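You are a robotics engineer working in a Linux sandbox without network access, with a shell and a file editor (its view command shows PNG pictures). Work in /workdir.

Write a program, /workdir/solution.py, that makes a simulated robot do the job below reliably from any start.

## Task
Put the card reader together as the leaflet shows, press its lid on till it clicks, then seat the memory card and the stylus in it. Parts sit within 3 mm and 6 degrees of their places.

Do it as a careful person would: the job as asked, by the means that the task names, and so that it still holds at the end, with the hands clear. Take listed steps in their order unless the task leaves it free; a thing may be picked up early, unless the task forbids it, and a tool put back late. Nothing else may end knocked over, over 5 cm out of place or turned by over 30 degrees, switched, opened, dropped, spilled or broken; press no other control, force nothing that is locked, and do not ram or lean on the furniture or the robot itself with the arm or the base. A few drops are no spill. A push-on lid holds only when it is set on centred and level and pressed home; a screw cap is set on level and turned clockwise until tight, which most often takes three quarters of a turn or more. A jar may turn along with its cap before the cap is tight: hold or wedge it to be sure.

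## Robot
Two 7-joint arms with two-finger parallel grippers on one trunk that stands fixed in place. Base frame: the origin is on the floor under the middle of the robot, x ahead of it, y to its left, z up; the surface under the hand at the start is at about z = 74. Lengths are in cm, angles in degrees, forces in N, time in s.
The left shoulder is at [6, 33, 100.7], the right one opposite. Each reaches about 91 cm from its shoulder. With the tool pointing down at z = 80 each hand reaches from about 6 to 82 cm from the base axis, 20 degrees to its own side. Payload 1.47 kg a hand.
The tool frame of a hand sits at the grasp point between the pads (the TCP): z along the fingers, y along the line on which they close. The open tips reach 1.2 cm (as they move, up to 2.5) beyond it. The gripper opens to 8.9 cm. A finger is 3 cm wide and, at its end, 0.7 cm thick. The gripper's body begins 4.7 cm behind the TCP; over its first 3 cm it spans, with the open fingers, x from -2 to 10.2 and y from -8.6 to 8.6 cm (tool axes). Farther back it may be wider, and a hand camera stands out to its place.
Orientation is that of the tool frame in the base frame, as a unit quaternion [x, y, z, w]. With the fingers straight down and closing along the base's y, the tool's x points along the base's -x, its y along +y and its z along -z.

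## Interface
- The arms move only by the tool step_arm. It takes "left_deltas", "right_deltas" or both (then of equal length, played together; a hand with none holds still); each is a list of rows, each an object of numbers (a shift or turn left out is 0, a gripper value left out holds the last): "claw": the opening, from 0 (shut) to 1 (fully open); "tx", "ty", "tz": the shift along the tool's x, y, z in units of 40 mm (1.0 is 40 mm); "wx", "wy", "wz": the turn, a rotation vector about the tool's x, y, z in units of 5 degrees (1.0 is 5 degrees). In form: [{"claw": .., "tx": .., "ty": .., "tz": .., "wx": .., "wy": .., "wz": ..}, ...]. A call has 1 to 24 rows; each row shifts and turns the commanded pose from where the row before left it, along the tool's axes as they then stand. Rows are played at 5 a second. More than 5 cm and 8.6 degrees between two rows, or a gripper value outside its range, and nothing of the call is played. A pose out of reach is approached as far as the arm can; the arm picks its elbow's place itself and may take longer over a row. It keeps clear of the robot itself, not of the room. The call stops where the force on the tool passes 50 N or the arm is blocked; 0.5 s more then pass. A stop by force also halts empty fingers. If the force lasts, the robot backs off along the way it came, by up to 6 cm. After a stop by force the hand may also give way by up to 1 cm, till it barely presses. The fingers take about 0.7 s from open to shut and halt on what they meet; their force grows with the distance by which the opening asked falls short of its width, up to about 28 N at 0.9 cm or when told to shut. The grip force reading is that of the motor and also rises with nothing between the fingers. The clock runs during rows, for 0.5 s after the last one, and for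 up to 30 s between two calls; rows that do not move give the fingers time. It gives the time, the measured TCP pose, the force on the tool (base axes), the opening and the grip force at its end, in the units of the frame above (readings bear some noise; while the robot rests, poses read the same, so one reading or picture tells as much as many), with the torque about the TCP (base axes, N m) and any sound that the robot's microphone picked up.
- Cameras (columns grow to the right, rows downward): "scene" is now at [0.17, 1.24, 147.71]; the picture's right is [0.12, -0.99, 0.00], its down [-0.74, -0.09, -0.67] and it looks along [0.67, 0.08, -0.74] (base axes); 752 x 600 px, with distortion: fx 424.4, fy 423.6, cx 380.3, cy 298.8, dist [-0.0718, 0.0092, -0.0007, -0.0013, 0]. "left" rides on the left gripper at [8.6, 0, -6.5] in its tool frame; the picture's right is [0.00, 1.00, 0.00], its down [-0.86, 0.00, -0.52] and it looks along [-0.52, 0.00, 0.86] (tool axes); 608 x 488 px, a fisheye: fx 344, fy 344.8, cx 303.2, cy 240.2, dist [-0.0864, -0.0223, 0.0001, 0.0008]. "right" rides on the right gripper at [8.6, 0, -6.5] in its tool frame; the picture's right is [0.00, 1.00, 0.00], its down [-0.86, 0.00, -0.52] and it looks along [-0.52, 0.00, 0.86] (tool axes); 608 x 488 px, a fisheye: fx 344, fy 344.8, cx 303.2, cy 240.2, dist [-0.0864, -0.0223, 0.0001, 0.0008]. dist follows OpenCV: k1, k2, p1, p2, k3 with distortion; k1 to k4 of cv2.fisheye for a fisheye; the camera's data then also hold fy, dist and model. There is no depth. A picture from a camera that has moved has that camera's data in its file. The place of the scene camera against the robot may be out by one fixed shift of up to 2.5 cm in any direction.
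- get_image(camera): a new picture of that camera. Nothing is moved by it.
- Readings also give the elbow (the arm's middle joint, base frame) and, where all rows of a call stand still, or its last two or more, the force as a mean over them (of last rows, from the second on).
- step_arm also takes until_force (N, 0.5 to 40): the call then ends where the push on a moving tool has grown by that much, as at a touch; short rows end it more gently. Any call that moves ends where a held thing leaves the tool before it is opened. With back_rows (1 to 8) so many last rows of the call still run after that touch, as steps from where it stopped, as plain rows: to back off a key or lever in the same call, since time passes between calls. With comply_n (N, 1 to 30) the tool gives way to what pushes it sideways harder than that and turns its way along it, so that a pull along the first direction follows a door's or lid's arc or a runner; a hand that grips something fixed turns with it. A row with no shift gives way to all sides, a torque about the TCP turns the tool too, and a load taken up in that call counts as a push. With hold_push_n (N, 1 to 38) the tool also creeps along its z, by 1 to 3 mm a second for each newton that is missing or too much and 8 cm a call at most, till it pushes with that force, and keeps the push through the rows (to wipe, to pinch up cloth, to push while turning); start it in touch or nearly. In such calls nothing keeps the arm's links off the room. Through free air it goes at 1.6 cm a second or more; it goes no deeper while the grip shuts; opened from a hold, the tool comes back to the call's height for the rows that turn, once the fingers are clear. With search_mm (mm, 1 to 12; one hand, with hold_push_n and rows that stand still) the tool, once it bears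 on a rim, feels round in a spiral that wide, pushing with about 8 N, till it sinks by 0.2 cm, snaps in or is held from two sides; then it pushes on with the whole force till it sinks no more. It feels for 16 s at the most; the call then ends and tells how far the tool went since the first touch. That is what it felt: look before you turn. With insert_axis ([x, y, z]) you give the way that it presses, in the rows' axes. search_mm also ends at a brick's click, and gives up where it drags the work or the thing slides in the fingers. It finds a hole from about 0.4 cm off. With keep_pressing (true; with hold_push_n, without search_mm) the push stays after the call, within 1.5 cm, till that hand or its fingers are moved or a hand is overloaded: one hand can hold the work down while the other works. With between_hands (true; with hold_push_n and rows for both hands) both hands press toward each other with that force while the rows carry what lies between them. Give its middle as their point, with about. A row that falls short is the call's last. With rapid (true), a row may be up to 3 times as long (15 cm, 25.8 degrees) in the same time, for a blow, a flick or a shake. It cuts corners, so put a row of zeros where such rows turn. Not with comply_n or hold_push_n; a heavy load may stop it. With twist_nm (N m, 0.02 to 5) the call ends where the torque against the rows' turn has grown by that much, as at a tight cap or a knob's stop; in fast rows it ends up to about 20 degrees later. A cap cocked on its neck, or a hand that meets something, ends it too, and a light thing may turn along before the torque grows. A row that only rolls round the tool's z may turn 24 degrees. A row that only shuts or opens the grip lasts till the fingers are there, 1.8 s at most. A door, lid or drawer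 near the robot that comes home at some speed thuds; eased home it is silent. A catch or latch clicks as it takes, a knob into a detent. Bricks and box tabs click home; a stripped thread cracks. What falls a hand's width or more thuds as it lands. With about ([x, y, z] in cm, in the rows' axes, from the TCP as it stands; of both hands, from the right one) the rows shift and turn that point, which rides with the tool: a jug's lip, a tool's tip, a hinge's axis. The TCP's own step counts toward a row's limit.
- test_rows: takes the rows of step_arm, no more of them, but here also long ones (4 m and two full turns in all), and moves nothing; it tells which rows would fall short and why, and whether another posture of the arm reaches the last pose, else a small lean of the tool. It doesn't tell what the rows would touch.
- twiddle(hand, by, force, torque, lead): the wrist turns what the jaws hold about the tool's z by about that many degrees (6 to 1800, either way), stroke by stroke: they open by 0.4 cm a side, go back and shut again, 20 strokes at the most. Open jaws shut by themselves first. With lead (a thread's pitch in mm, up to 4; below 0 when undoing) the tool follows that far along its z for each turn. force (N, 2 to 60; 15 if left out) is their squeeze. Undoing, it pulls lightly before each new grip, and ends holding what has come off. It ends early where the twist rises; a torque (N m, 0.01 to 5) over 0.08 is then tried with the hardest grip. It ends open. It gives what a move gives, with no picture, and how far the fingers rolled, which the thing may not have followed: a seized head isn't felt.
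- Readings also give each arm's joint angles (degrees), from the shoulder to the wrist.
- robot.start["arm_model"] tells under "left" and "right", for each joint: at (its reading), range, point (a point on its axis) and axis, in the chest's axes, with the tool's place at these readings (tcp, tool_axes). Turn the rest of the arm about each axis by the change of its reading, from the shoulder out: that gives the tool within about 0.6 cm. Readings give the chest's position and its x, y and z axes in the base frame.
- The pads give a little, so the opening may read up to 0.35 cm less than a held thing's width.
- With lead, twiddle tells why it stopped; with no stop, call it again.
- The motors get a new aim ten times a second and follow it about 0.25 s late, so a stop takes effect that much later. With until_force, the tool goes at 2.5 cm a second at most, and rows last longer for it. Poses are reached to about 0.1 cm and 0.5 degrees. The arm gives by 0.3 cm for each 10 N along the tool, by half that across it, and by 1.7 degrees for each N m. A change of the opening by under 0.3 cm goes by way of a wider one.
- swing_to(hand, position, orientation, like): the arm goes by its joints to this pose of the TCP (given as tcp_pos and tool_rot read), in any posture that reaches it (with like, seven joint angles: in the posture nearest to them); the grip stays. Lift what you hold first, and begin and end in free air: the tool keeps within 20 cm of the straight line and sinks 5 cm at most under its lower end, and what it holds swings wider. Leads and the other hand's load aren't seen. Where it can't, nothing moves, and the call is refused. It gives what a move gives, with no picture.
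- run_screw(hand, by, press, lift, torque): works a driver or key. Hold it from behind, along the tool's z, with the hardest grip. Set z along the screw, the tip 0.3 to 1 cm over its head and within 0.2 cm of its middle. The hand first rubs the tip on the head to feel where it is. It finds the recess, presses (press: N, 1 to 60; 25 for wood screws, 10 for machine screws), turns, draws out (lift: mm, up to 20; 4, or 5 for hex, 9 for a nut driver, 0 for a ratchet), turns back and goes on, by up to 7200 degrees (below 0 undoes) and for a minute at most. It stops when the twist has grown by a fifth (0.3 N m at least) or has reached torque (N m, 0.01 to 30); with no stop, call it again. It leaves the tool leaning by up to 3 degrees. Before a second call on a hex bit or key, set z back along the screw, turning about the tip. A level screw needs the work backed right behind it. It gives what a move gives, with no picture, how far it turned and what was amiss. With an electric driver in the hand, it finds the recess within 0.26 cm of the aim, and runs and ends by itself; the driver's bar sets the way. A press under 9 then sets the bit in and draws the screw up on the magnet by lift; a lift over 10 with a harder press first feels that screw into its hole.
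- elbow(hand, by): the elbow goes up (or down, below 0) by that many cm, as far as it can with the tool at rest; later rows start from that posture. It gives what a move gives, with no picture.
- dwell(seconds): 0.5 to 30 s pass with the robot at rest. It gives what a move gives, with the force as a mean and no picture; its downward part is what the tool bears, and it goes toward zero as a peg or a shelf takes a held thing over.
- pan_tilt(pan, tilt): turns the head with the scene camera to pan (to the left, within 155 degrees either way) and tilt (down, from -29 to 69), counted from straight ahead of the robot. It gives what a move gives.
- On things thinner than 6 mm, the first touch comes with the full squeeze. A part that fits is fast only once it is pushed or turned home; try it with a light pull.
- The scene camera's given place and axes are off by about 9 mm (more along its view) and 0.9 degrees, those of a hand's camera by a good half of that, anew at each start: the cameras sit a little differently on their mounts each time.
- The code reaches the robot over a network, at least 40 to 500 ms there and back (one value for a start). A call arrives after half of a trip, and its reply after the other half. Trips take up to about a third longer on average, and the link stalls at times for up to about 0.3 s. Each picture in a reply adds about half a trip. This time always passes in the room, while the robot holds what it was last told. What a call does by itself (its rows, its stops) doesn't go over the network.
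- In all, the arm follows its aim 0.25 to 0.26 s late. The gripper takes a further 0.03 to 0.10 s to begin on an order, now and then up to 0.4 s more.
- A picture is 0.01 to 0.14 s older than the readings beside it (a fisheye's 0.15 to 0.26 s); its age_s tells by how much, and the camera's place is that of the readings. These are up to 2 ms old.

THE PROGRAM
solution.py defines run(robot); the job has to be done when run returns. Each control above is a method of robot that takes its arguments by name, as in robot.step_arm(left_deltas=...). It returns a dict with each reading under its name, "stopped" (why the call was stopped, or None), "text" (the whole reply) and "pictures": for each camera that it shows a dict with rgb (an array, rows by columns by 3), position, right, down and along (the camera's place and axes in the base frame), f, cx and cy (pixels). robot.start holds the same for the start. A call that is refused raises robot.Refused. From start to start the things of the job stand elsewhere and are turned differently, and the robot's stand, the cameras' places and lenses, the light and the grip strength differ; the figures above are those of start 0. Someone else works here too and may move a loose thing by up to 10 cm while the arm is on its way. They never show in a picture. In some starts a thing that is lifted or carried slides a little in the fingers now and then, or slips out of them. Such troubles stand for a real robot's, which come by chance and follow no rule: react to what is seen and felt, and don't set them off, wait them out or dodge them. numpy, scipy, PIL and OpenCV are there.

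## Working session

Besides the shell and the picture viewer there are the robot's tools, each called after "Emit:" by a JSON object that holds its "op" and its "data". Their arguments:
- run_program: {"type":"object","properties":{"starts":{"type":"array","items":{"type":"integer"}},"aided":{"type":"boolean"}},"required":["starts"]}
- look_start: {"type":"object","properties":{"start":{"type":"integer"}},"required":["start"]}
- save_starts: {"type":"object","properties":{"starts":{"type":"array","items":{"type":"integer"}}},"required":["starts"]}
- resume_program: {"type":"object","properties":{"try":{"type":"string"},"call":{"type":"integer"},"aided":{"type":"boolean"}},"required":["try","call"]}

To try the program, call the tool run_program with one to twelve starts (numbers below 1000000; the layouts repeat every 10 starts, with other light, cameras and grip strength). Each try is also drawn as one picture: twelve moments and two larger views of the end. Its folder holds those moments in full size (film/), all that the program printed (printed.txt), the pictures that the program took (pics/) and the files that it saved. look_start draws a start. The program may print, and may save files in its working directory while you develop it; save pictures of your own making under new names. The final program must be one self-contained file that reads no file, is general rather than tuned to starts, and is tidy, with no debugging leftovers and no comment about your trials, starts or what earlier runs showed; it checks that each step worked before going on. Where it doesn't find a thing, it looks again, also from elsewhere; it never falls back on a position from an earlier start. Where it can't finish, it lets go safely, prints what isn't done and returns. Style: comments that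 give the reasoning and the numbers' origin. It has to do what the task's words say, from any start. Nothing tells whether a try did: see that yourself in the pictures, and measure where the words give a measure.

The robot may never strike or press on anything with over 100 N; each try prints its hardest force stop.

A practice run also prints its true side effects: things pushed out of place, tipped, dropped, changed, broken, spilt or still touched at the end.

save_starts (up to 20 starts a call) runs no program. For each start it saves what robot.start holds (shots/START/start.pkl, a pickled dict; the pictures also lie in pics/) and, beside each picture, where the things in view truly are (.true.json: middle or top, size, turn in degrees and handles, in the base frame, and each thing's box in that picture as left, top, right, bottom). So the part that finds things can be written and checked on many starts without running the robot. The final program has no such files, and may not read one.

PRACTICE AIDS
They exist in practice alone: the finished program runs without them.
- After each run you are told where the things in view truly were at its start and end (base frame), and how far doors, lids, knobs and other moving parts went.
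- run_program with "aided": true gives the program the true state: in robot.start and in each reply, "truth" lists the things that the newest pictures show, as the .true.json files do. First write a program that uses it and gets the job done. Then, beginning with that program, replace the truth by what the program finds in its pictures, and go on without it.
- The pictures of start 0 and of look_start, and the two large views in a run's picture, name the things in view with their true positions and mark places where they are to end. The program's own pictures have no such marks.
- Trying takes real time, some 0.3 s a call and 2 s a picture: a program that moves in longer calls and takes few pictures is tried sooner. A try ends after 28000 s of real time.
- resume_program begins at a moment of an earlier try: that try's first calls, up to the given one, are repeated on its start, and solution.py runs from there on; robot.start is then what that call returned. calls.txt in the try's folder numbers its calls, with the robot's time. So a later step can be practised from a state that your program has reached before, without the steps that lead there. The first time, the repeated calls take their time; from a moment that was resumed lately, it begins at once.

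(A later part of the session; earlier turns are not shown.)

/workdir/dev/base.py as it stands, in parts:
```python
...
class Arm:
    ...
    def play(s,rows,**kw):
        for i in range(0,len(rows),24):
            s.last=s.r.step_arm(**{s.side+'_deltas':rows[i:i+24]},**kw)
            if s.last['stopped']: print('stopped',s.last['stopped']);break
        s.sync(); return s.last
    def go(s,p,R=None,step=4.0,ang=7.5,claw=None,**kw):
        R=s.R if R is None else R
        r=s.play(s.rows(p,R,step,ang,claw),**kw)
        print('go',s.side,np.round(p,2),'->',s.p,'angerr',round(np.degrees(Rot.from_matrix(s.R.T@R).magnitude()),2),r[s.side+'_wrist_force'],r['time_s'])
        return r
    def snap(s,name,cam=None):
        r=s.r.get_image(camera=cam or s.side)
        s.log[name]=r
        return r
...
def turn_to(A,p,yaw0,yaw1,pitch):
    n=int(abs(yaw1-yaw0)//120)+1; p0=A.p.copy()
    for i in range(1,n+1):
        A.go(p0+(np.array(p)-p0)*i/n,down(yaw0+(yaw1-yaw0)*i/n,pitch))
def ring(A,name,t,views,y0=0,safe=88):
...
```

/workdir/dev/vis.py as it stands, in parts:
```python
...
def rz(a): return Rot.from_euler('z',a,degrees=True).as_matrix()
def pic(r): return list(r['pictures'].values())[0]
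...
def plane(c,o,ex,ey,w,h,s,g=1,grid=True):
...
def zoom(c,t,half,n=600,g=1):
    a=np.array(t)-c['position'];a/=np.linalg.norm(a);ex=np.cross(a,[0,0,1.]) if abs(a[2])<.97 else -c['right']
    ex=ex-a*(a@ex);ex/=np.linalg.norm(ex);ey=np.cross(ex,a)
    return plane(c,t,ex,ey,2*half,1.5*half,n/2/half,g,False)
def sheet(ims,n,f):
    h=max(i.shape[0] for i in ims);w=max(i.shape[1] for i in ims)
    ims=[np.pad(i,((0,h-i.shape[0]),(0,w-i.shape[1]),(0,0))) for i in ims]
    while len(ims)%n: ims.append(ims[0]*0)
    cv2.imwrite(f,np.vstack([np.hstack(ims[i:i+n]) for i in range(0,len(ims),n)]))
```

View /workdir/v/a.png

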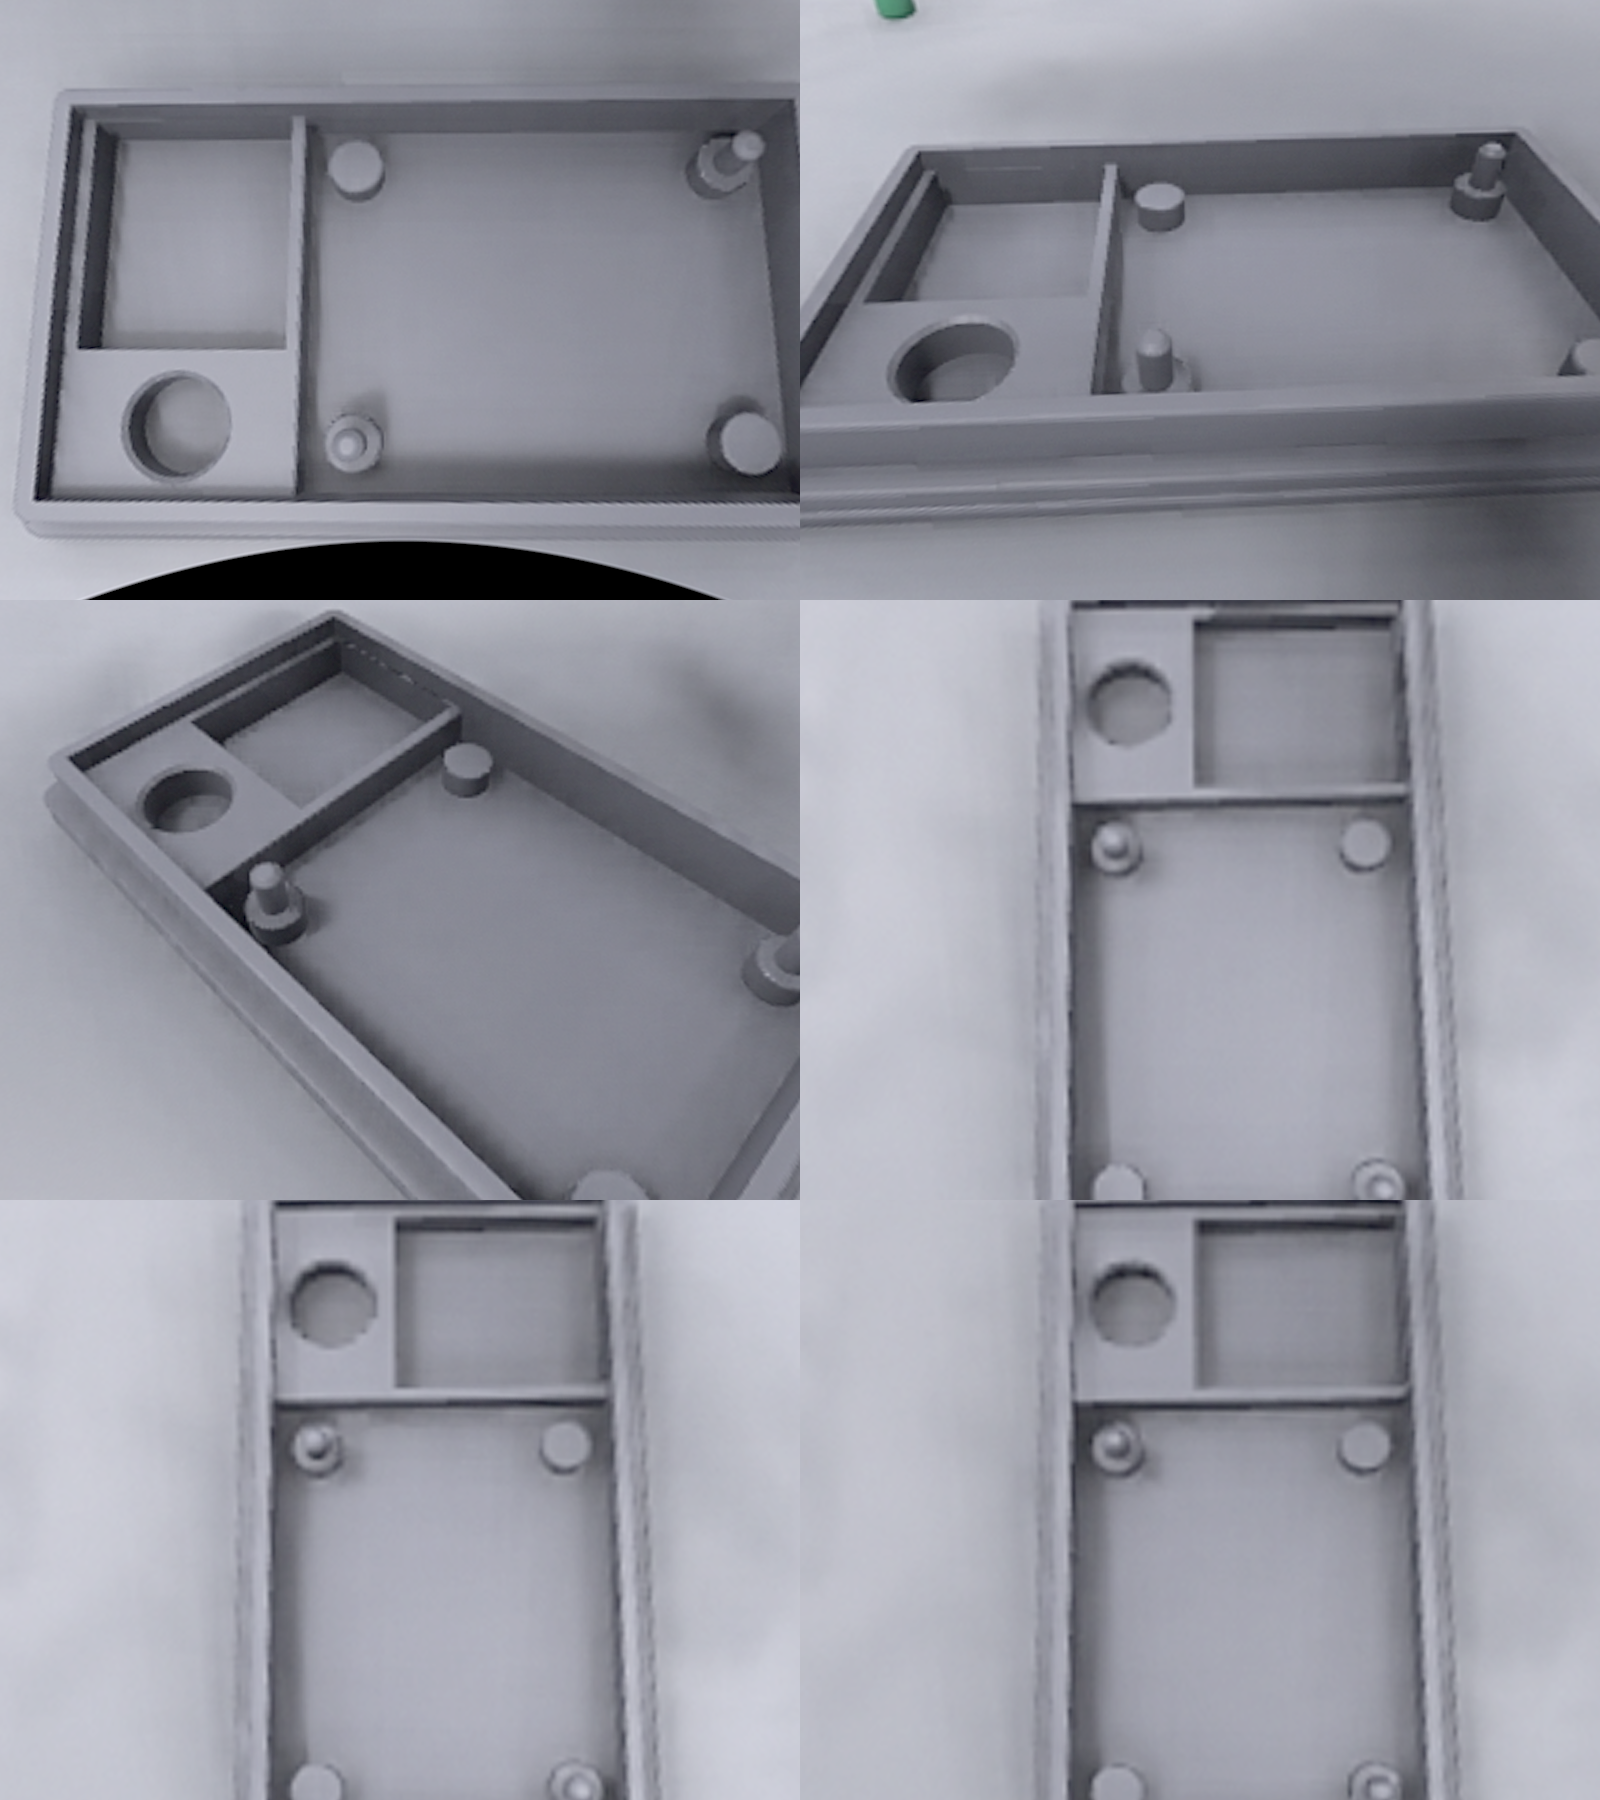

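View /workdir/v/b.png

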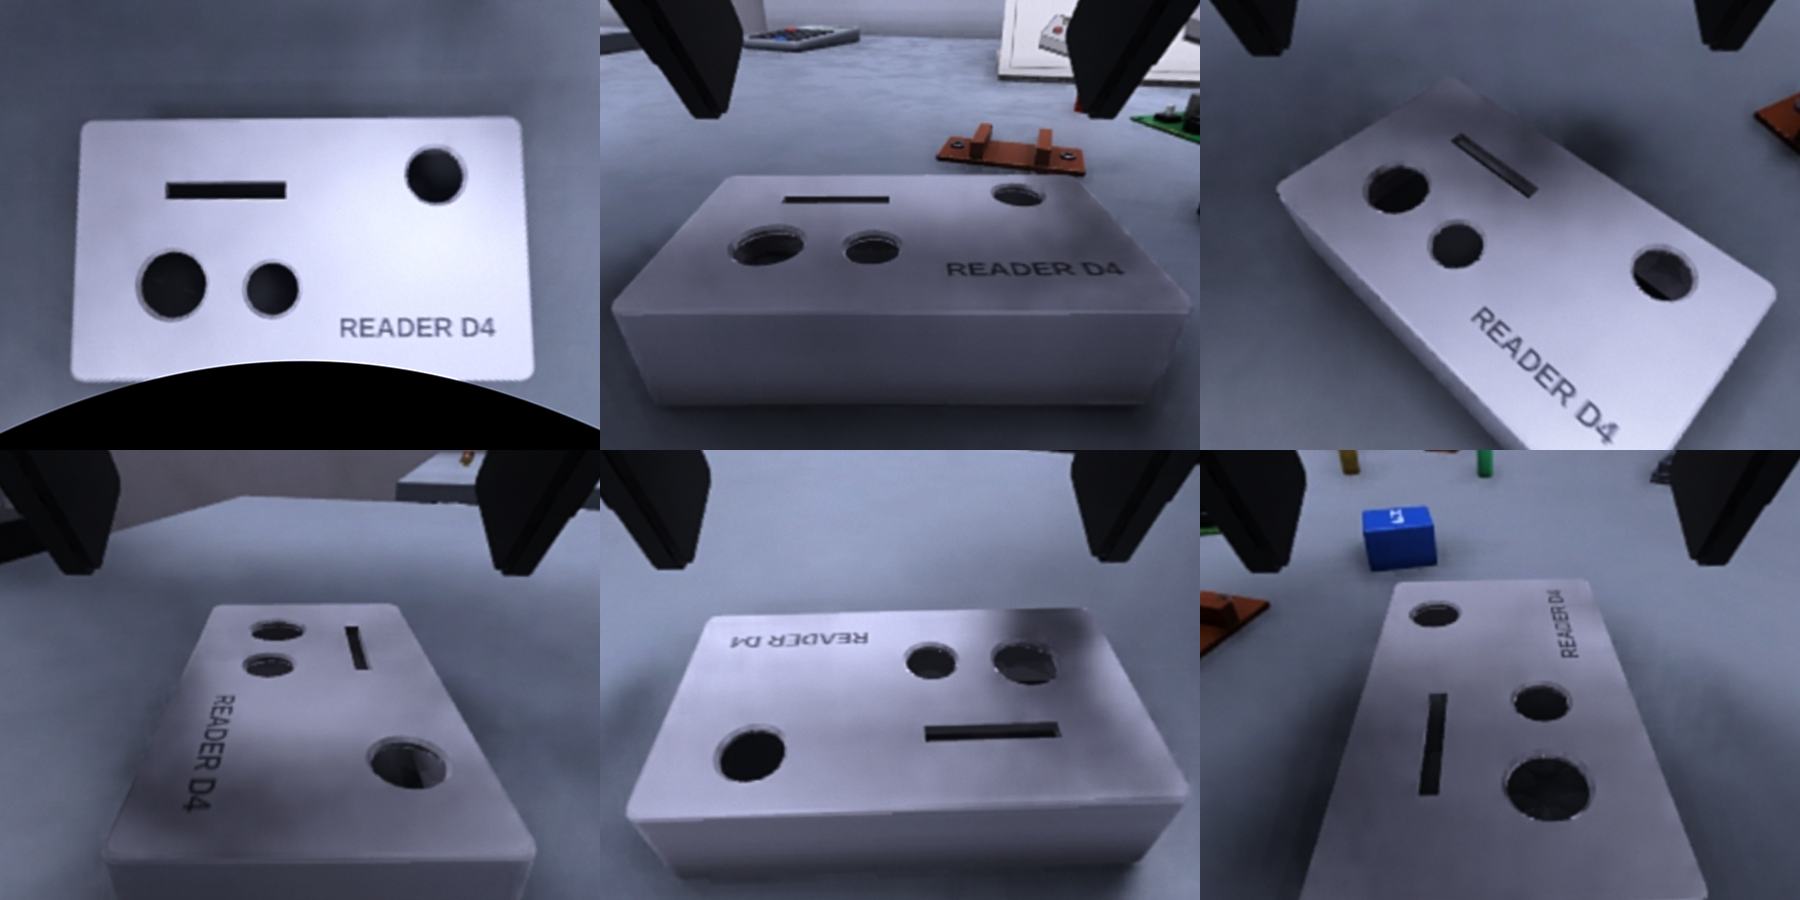

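```bash
cd /workdir; cat > dev/e3.py <<'EOF'
def run(robot):
    log={}
    R=Arm(robot,'right',log);L=Arm(robot,'left',log)
    R.go([40,-45,102])
    L.go([35,25,84])
    for c in (1,.6,.3,.12,0):
        L.play([dict(claw=c)]*3); L.snap('lfing%g'%c); log['lfing%g'%c]['w']=L.last['left_grip_width']
    L.play([dict(claw=1)]*3)
    def show(tag,r): print('T',tag,r['left_tcp_pos'],r['left_tool_rot'],r['left_wrist_force'],r['time_s'])
    for i in range(3): show('still',L.play([{}]))
    for d in [.05]*5+[-.05]*5+[.02]*5: show('ty %g'%d,L.play([dict(ty=d/4)]))
    for d in [.05]*3+[-.05]*3: show('tx %g'%d,L.play([dict(tx=d/4)]))
    for d in [.5]*6+[-.5]*6: show('tz %g'%d,L.play([dict(tz=d/4)]))
    for d in [3,-3]*3: show('tz %g'%d,L.play([dict(tz=d/4)]))
    for d in [3,-3]*2: show('tz slow %g'%d,L.play([dict(tz=d/4/12)]*12))
    for i in range(3): show('still',L.play([{}]*3))
    t=[52,18.8,74.5]
    y=ring(L,'board',t,[(1,0,82,10.5),(1,35,30,9),(46,15,55,9),(91,0,82,10.5),(91,35,30,9),(136,15,55,9),(181,0,82,10.5),(181,25,40,9),(271,25,40,9)])
    turn_to(L,[50,10,90],y,57,0)
    t=[50.4,10.8,74.9]
    y=ring(L,'bat',t,[(57,0,80,10),(57,30,35,9),(147,25,40,9),(237,25,40,9)],57)
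    turn_to(L,[40,45,100],y,0,0)
    R.go([35,-35,84])
    for c in (1,.6,.3,.12,0):
        R.play([dict(claw=c)]*3); R.snap('rfing%g'%c); log['rfing%g'%c]['w']=R.last['right_grip_width']
    R.play([dict(claw=1)]*3)
    ring(R,'button',[40.6,-25,75.1],[(0,40,20,8),(0,0,80,10)])
    ring(R,'sleeve',[55.1,-24.6,75.4],[(0,40,20,8),(0,0,85,11)])
    t=[57.9,-17.4,75]
    y=ring(R,'sty',t,[(9,0,82,12),(9,30,35,9),(-36,15,55,9),(-81,0,82,11),(-81,25,40,9),(-126,15,55,10),(-171,0,82,12),(-171,10,55,11),(-261,20,45,9)])
    y=ring(R,'card',[67,-18.5,76],[(-180,10,55,11),(-90,0,75,13),(0,0,80,12),(0,20,45,10)],y)
    y=ring(R,'stand',[67,-28.5,76],[(0,20,45,12),(0,0,80,14),(-90,15,50,12)],y)
    y=ring(R,'shell',[62.9,-3.3,74.6],[(-41,0,80,12),(-41,30,35,12),(49,0,80,12),(49,25,40,11),(4,20,45,11)],y)
    pickle.dump(log,open('log.pkl','wb'))
EOF
sed -i "s/        print('go'/        if np.linalg.norm(s.p-p)>.6: print('go'/" dev/base.py
cat dev/base.py dev/e3.py > solution.py
```

```text
(no output)
```

Emit:
{"op": "run_program", "data": {"starts": [6], "aided": true}}

```text
start 6: the program ran to its end; ended at 375 s after 276 calls; force stops 0; side effects: none; picture: runs/004_start6/film.png
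truly, at the start (base frame, cm): reader shell middle [62.9, -3.3, 74.6], turned 49.0 degrees; circuit board middle [52.0, 18.8, 74.8], turned -179.0 degrees; battery pack middle [50.4, 10.8, 74.9], turned 57.0 degrees; brass sleeve middle [55.1, -24.6, 75.4], turned 76.0 degrees; red button middle [40.6, -25.0, 75.1], turned 152.0 degrees; light pipe middle [64.1, -15.5, 75.2], turned -133.0 degrees; memory card middle [67.0, -18.5, 76.0], turned -90.0 degrees; reader stylus tool middle [57.9, -17.4, 75.0], turned -81.0 degrees; reader lid middle [65.1, 31.4, 75.2], turned 161.0 degrees
truly, at the end (base frame, cm): reader shell middle [58.6, 0.6, 74.6], turned 53.0 degrees; circuit board middle [52.0, 18.8, 74.8], turned -179.0 degrees; battery pack middle [50.4, 10.8, 74.9], turned 57.0 degrees; brass sleeve middle [55.1, -24.6, 75.4], turned 76.0 degrees; red button middle [40.6, -25.0, 75.1], turned 152.0 degrees; light pipe middle [64.1, -15.5, 75.2], turned -133.0 degrees; memory card middle [67.0, -18.5, 76.0], turned -90.0 degrees; reader stylus tool middle [57.9, -17.4, 75.0], turned -81.0 degrees; reader lid middle [65.1, 31.4, 75.2], turned 161.0 degrees; leaflet middle [87.9, -0.8, 87.3], turned -80.0 degrees
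0] [0.5, 0.3, 0.5] 36.7
T tx 0.05 [34.99, 25.11, 83.97] [0.0, 1.0, 0.0, 0.0] [0.2, 0.0, 0.4] 37.8
T tx 0.05 [34.92, 25.1, 83.97] [0.0, 1.0, 0.0, 0.0] [0.2, -0.4, -0.7] 38.8
T tx -0.05 [35.01, 25.13, 83.98] [0.0, 1.0, 0.0, 0.0] [0.4, 0.0, 0.0] 39.8
T tx -0.05 [35.01, 25.13, 83.98] [0.0, 1.0, 0.0, 0.0] [-0.1, 0.2, -0.3] 40.8
T tx -0.05 [35.01, 25.13, 83.98] [0.0, 1.0, 0.0, 0.0] [0.2, -1.2, -0.3] 41.8
T tz 0.5 [35.05, 25.08, 83.48] [0.0, 1.0, 0.0, 0.0] [0.2, -0.3, 0.0] 42.8
T tz 0.5 [34.98, 25.11, 82.93] [0.0, 1.0, 0.0, 0.0] [0.4, -0.7, -0.6] 43.8
T tz 0.5 [35.02, 25.09, 82.49] [0.0, 1.0, 0.0, 0.0] [0.1, 0.2, -0.2] 44.8
T tz 0.5 [34.96, 25.12, 81.98] [0.0, 1.0, 0.0, 0.0] [0.2, -0.5, -0.2] 45.8
T tz 0.5 [35.03, 25.13, 81.52] [-0.001, 1.0, 0.0, 0.0] [0.2, 0.5, -0.1] 46.9
T tz 0.5 [34.97, 25.1, 80.99] [-0.001, 1.0, 0.0, -0.001] [-0.9, 0.9, 0.8] 47.9
T tz -0.5 [34.95, 25.09, 81.47] [0.0, 1.0, 0.0, 0.001] [-0.4, -0.2, -0.2] 48.9
T tz -0.5 [34.99, 25.13, 81.96] [0.0, 1.0, 0.0, 0.0] [0.9, -0.1, -0.2] 49.9
T tz -0.5 [35.0, 25.12, 82.55] [0.0, 1.0, 0.0, 0.0] [0.9, 1.0, -0.1] 50.9
T tz -0.5 [35.06, 25.07, 83.04] [0.0, 1.0, 0.0, 0.001] [0.0, -0.2, 0.4] 52.0
T tz -0.5 [35.02, 25.0, 83.53] [0.0, 1.0, 0.0, 0.001] [-0.4, 0.3, 0.8] 53.0
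T tz -0.5 [34.97, 25.09, 83.93] [-0.001, 1.0, 0.0, 0.0] [-0.4, -0.1, -0.2] 54.0
T tz 3 [34.94, 25.17, 80.87] [-0.001, 1.0, 0.0, -0.001] [-0.5, 0.9, -0.8] 55.0
T tz -3 [35.07, 25.11, 84.05] [0.0, 1.0, 0.0, 0.001] [-0.6, -0.4, 0.7] 56.0
T tz 3 [35.08, 25.19, 81.06] [-0.001, 1.0, 0.0, -0.001] [0.2, -0.3, -0.8] 57.1
T tz -3 [35.0, 25.24, 83.99] [0.0, 1.0, 0.0, 0.001] [-0.8, 0.4, 0.5] 58.0
T tz 3 [34.98, 25.34, 80.91] [-0.001, 1.0, 0.001, -0.001] [-0.1, -0.2, 0.4] 59.0
T tz -3 [34.91, 25.18, 83.86] [-0.001, 1.0, 0.0, 0.001] [-0.3, 0.1, 0.4] 60.1
T tz slow 3 [34.99, 25.16, 81.03] [0.0, 1.0, 0.0, -0.001] [-0.2, 0.4, -0.1] 63.3
T tz slow -3 [35.03, 25.09, 84.04] [0.0, 1.0, 0.0, 0.0] [0.1, -0.2, -0.2] 66.5
T tz slow 3 [34.96, 25.14, 81.02] [0.0, 1.0, 0.0, 0.0] [-0.1, -0.3, -0.3] 69.7
T tz slow -3 [34.97, 25.11, 84.03] [0.0, 1.0, 0.0, 0.0] [-0.4, -0.1, 0.0] 72.8
T still [34.96, 25.11, 84.01] [0.0, 1.0, 0.0, 0.0] [0.6, 0.1, 0.6] 74.2
T still [34.96, 25.11, 84.01] [0.0, 1.0, 0.0, 0.0] [-0.3, 0.3, 0.0] 75.6
T still [34.96, 25.11, 84.01] [0.0, 1.0, 0.0, 0.0] [-0.6, 0.0, -0.5] 77.0
go right [67.18  1.62 88.  ] -> [66.42  0.57 88.05] angerr 16.91 [-0.6, 0.4, 1.0] 358.6
go right [67.18  1.62 79.92] -> [66.42  0.56 87.68] angerr 16.34 [-0.5, -0.1, -0.2] 359.6
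```

```bash
cd /workdir; d=$(ls -d runs/* | tail -1); echo $d; head -30 $d/printed.txt | cut -c1-100
```

```text
runs/004_start6
T still [35.01, 25.0, 83.98] [0.0, 1.0, 0.0, 0.0] [0.8, -0.2, -0.2] 18.6
T still [35.01, 25.0, 83.98] [0.0, 1.0, 0.0, 0.0] [-0.2, 0.5, -0.3] 19.6
T still [35.01, 25.0, 83.98] [0.0, 1.0, 0.0, 0.0] [-0.5, -0.1, 0.0] 20.7
T ty 0.05 [35.01, 25.12, 83.99] [0.0, 1.0, 0.0, 0.0] [0.4, 0.4, -0.4] 21.7
T ty 0.05 [35.01, 25.11, 83.99] [0.0, 1.0, 0.0, 0.0] [-0.5, -1.1, 0.7] 22.7
T ty 0.05 [35.01, 25.11, 83.99] [0.0, 1.0, 0.0, 0.0] [-0.3, 0.1, -0.3] 23.8
T ty 0.05 [34.99, 25.23, 83.98] [0.0, 1.0, 0.0, 0.0] [0.4, -0.4, 0.4] 24.8
T ty 0.05 [34.99, 25.22, 83.98] [0.0, 1.0, 0.0, 0.0] [0.6, 0.4, -0.4] 25.8
T ty -0.05 [34.99, 25.22, 83.98] [0.0, 1.0, 0.0, 0.0] [0.1, -1.1, 1.8] 26.8
T ty -0.05 [34.99, 25.22, 83.98] [0.0, 1.0, 0.0, 0.0] [0.0, -0.7, 0.1] 27.8
T ty -0.05 [35.0, 25.12, 84.08] [0.0, 1.0, 0.0, 0.0] [0.4, 0.0, 0.0] 28.8
T ty -0.05 [34.99, 25.13, 83.97] [0.0, 1.0, 0.0, 0.0] [0.4, 0.5, 0.3] 29.8
T ty -0.05 [35.04, 25.01, 83.99] [0.0, 1.0, 0.0, 0.0] [-0.2, -0.2, 0.3] 30.8
T ty 0.02 [35.04, 25.01, 83.99] [0.0, 1.0, 0.0, 0.0] [-0.1, -0.1, -0.1] 31.8
T ty 0.02 [34.98, 25.12, 83.97] [0.0, 1.0, 0.0, 0.0] [0.1, -0.7, 0.1] 32.8
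T ty 0.02 [34.99, 25.11, 83.97] [0.0, 1.0, 0.0, 0.0] [0.6, -0.4, 0.3] 33.8
T ty 0.02 [34.99, 25.11, 83.97] [0.0, 1.0, 0.0, 0.0] [-0.1, 0.1, 0.1] 34.7
T ty 0.02 [34.99, 25.11, 83.97] [0.0, 1.0, 0.0, 0.0] [0.8, 0.6, -0.3] 35.8
T tx 0.05 [34.99, 25.11, 83.97] [0.0, 1.0, 0.0, 0.0] [0.5, 0.3, 0.5] 36.7
T tx 0.05 [34.99, 25.11, 83.97] [0.0, 1.0, 0.0, 0.0] [0.2, 0.0, 0.4] 37.8
T tx 0.05 [34.92, 25.1, 83.97] [0.0, 1.0, 0.0, 0.0] [0.2, -0.4, -0.7] 38.8
T tx -0.05 [35.01, 25.13, 83.98] [0.0, 1.0, 0.0, 0.0] [0.4, 0.0, 0.0] 39.8
T tx -0.05 [35.01, 25.13, 83.98] [0.0, 1.0, 0.0, 0.0] [-0.1, 0.2, -0.3] 40.8
T tx -0.05 [35.01, 25.13, 83.98] [0.0, 1.0, 0.0, 0.0] [0.2, -1.2, -0.3] 41.8
T tz 0.5 [35.05, 25.08, 83.48] [0.0, 1.0, 0.0, 0.0] [0.2, -0.3, 0.0] 42.8
T tz 0.5 [34.98, 25.11, 82.93] [0.0, 1.0, 0.0, 0.0] [0.4, -0.7, -0.6] 43.8
T tz 0.5 [35.02, 25.09, 82.49] [0.0, 1.0, 0.0, 0.0] [0.1, 0.2, -0.2] 44.8
T tz 0.5 [34.96, 25.12, 81.98] [0.0, 1.0, 0.0, 0.0] [0.2, -0.5, -0.2] 45.8
T tz 0.5 [35.03, 25.13, 81.52] [-0.001, 1.0, 0.0, 0.0] [0.2, 0.5, -0.1] 46.9
T tz 0.5 [34.97, 25.1, 80.99] [-0.001, 1.0, 0.0, -0.001] [-0.9, 0.9, 0.8] 47.9
```

```bash
cd /workdir; python3 -c "
import sys;sys.path.insert(0,'dev')
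from vis import *
L=pickle.load(open('runs/004_start6/log.pkl','rb'))
sheet([zoom(pic(L['board_%d'%i]),[52,18.8,74.5],4.2,520,.7) for i in (0,1,2,4,7,8)],3,'v/a.png')
sheet([zoom(pic(L['sty_%d'%i]),[57.9,-17.4,75],4.8,520,.5) for i in (0,1,2,3,4,5,6,7,8)],3,'v/b.png')
"
```

```text
(no output)
```

View /workdir/v/a.png

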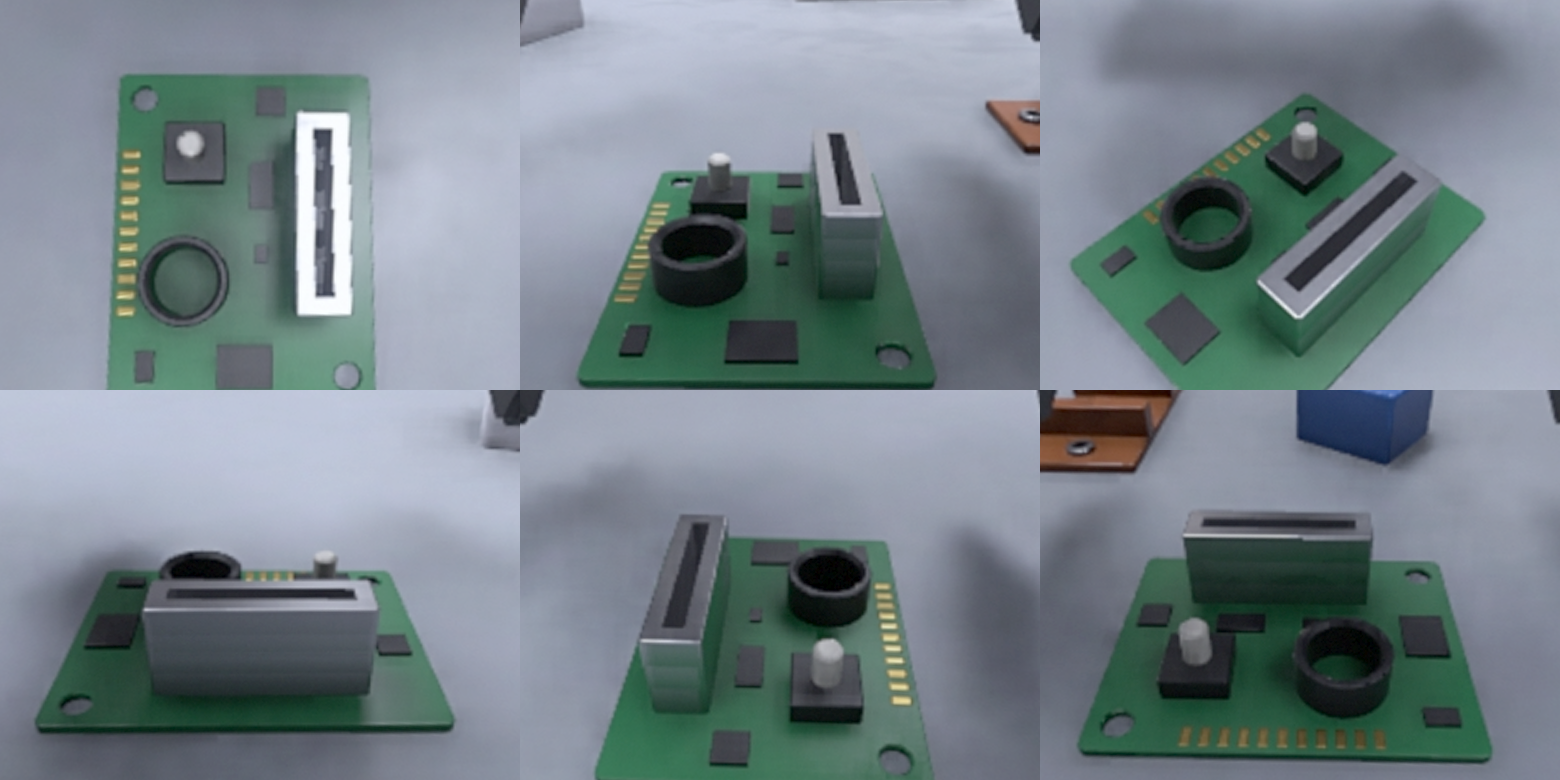

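View /workdir/v/b.png

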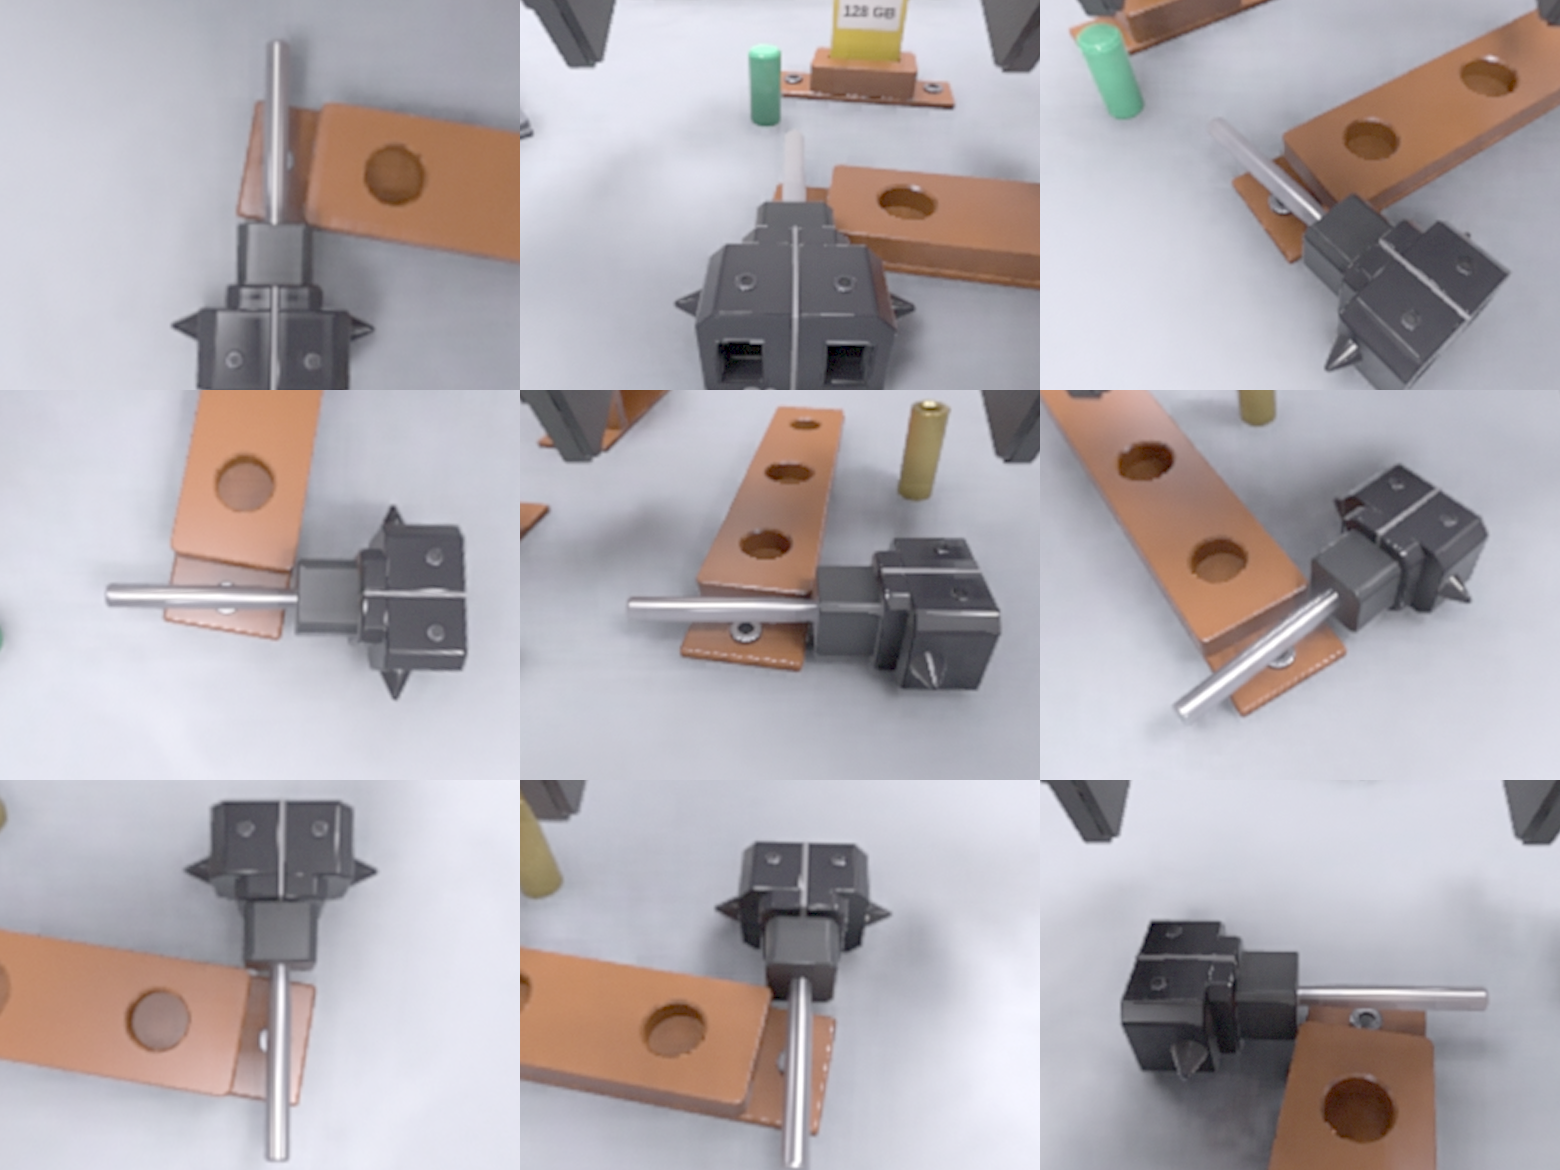

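```bash
cd /workdir; python3 -c "
import sys;sys.path.insert(0,'dev')
from vis import *
L=pickle.load(open('runs/004_start6/log.pkl','rb'))
Z=lambda n,t,h:zoom(pic(L[n]),t,h,400,.8)
sheet([Z('bat_0',[50.4,10.8,74.9],3),Z('bat_1',[50.4,10.8,74.9],3),Z('button_0',[40.6,-25,75.1],2.5),Z('sleeve_0',[55.1,-24.6,75.4],2.5),Z('sleeve_1',[55.1,-24.6,75.4],2.5),Z('card_0',[67,-18.5,76],3.5),Z('card_1',[67,-18.5,76],3.5),Z('card_3',[67,-18.5,76],3.5),Z('stand_0',[67,-28.5,76],5),Z('stand_1',[67,-28.5,76],5),Z('stand_2',[67,-28.5,76],5),Z('sty_1',[55,-17,75],2.5)],4,'v/a.png')
L=pickle.load(open('runs/002_start0/log.pkl','rb'))
ex=rz(-82)@[1,0,0];n=rz(-82)@[0,1,0];ey=n*np.sin(.62)+np.array([0,0,1])*np.cos(.62)
a=plane(pic(L['leaf3']),[90.4,2.4,87.3],ex,ey,46,32,36,1,False)
cv2.imwrite('v/b.png',a)
"
```

```text
(no output)
```

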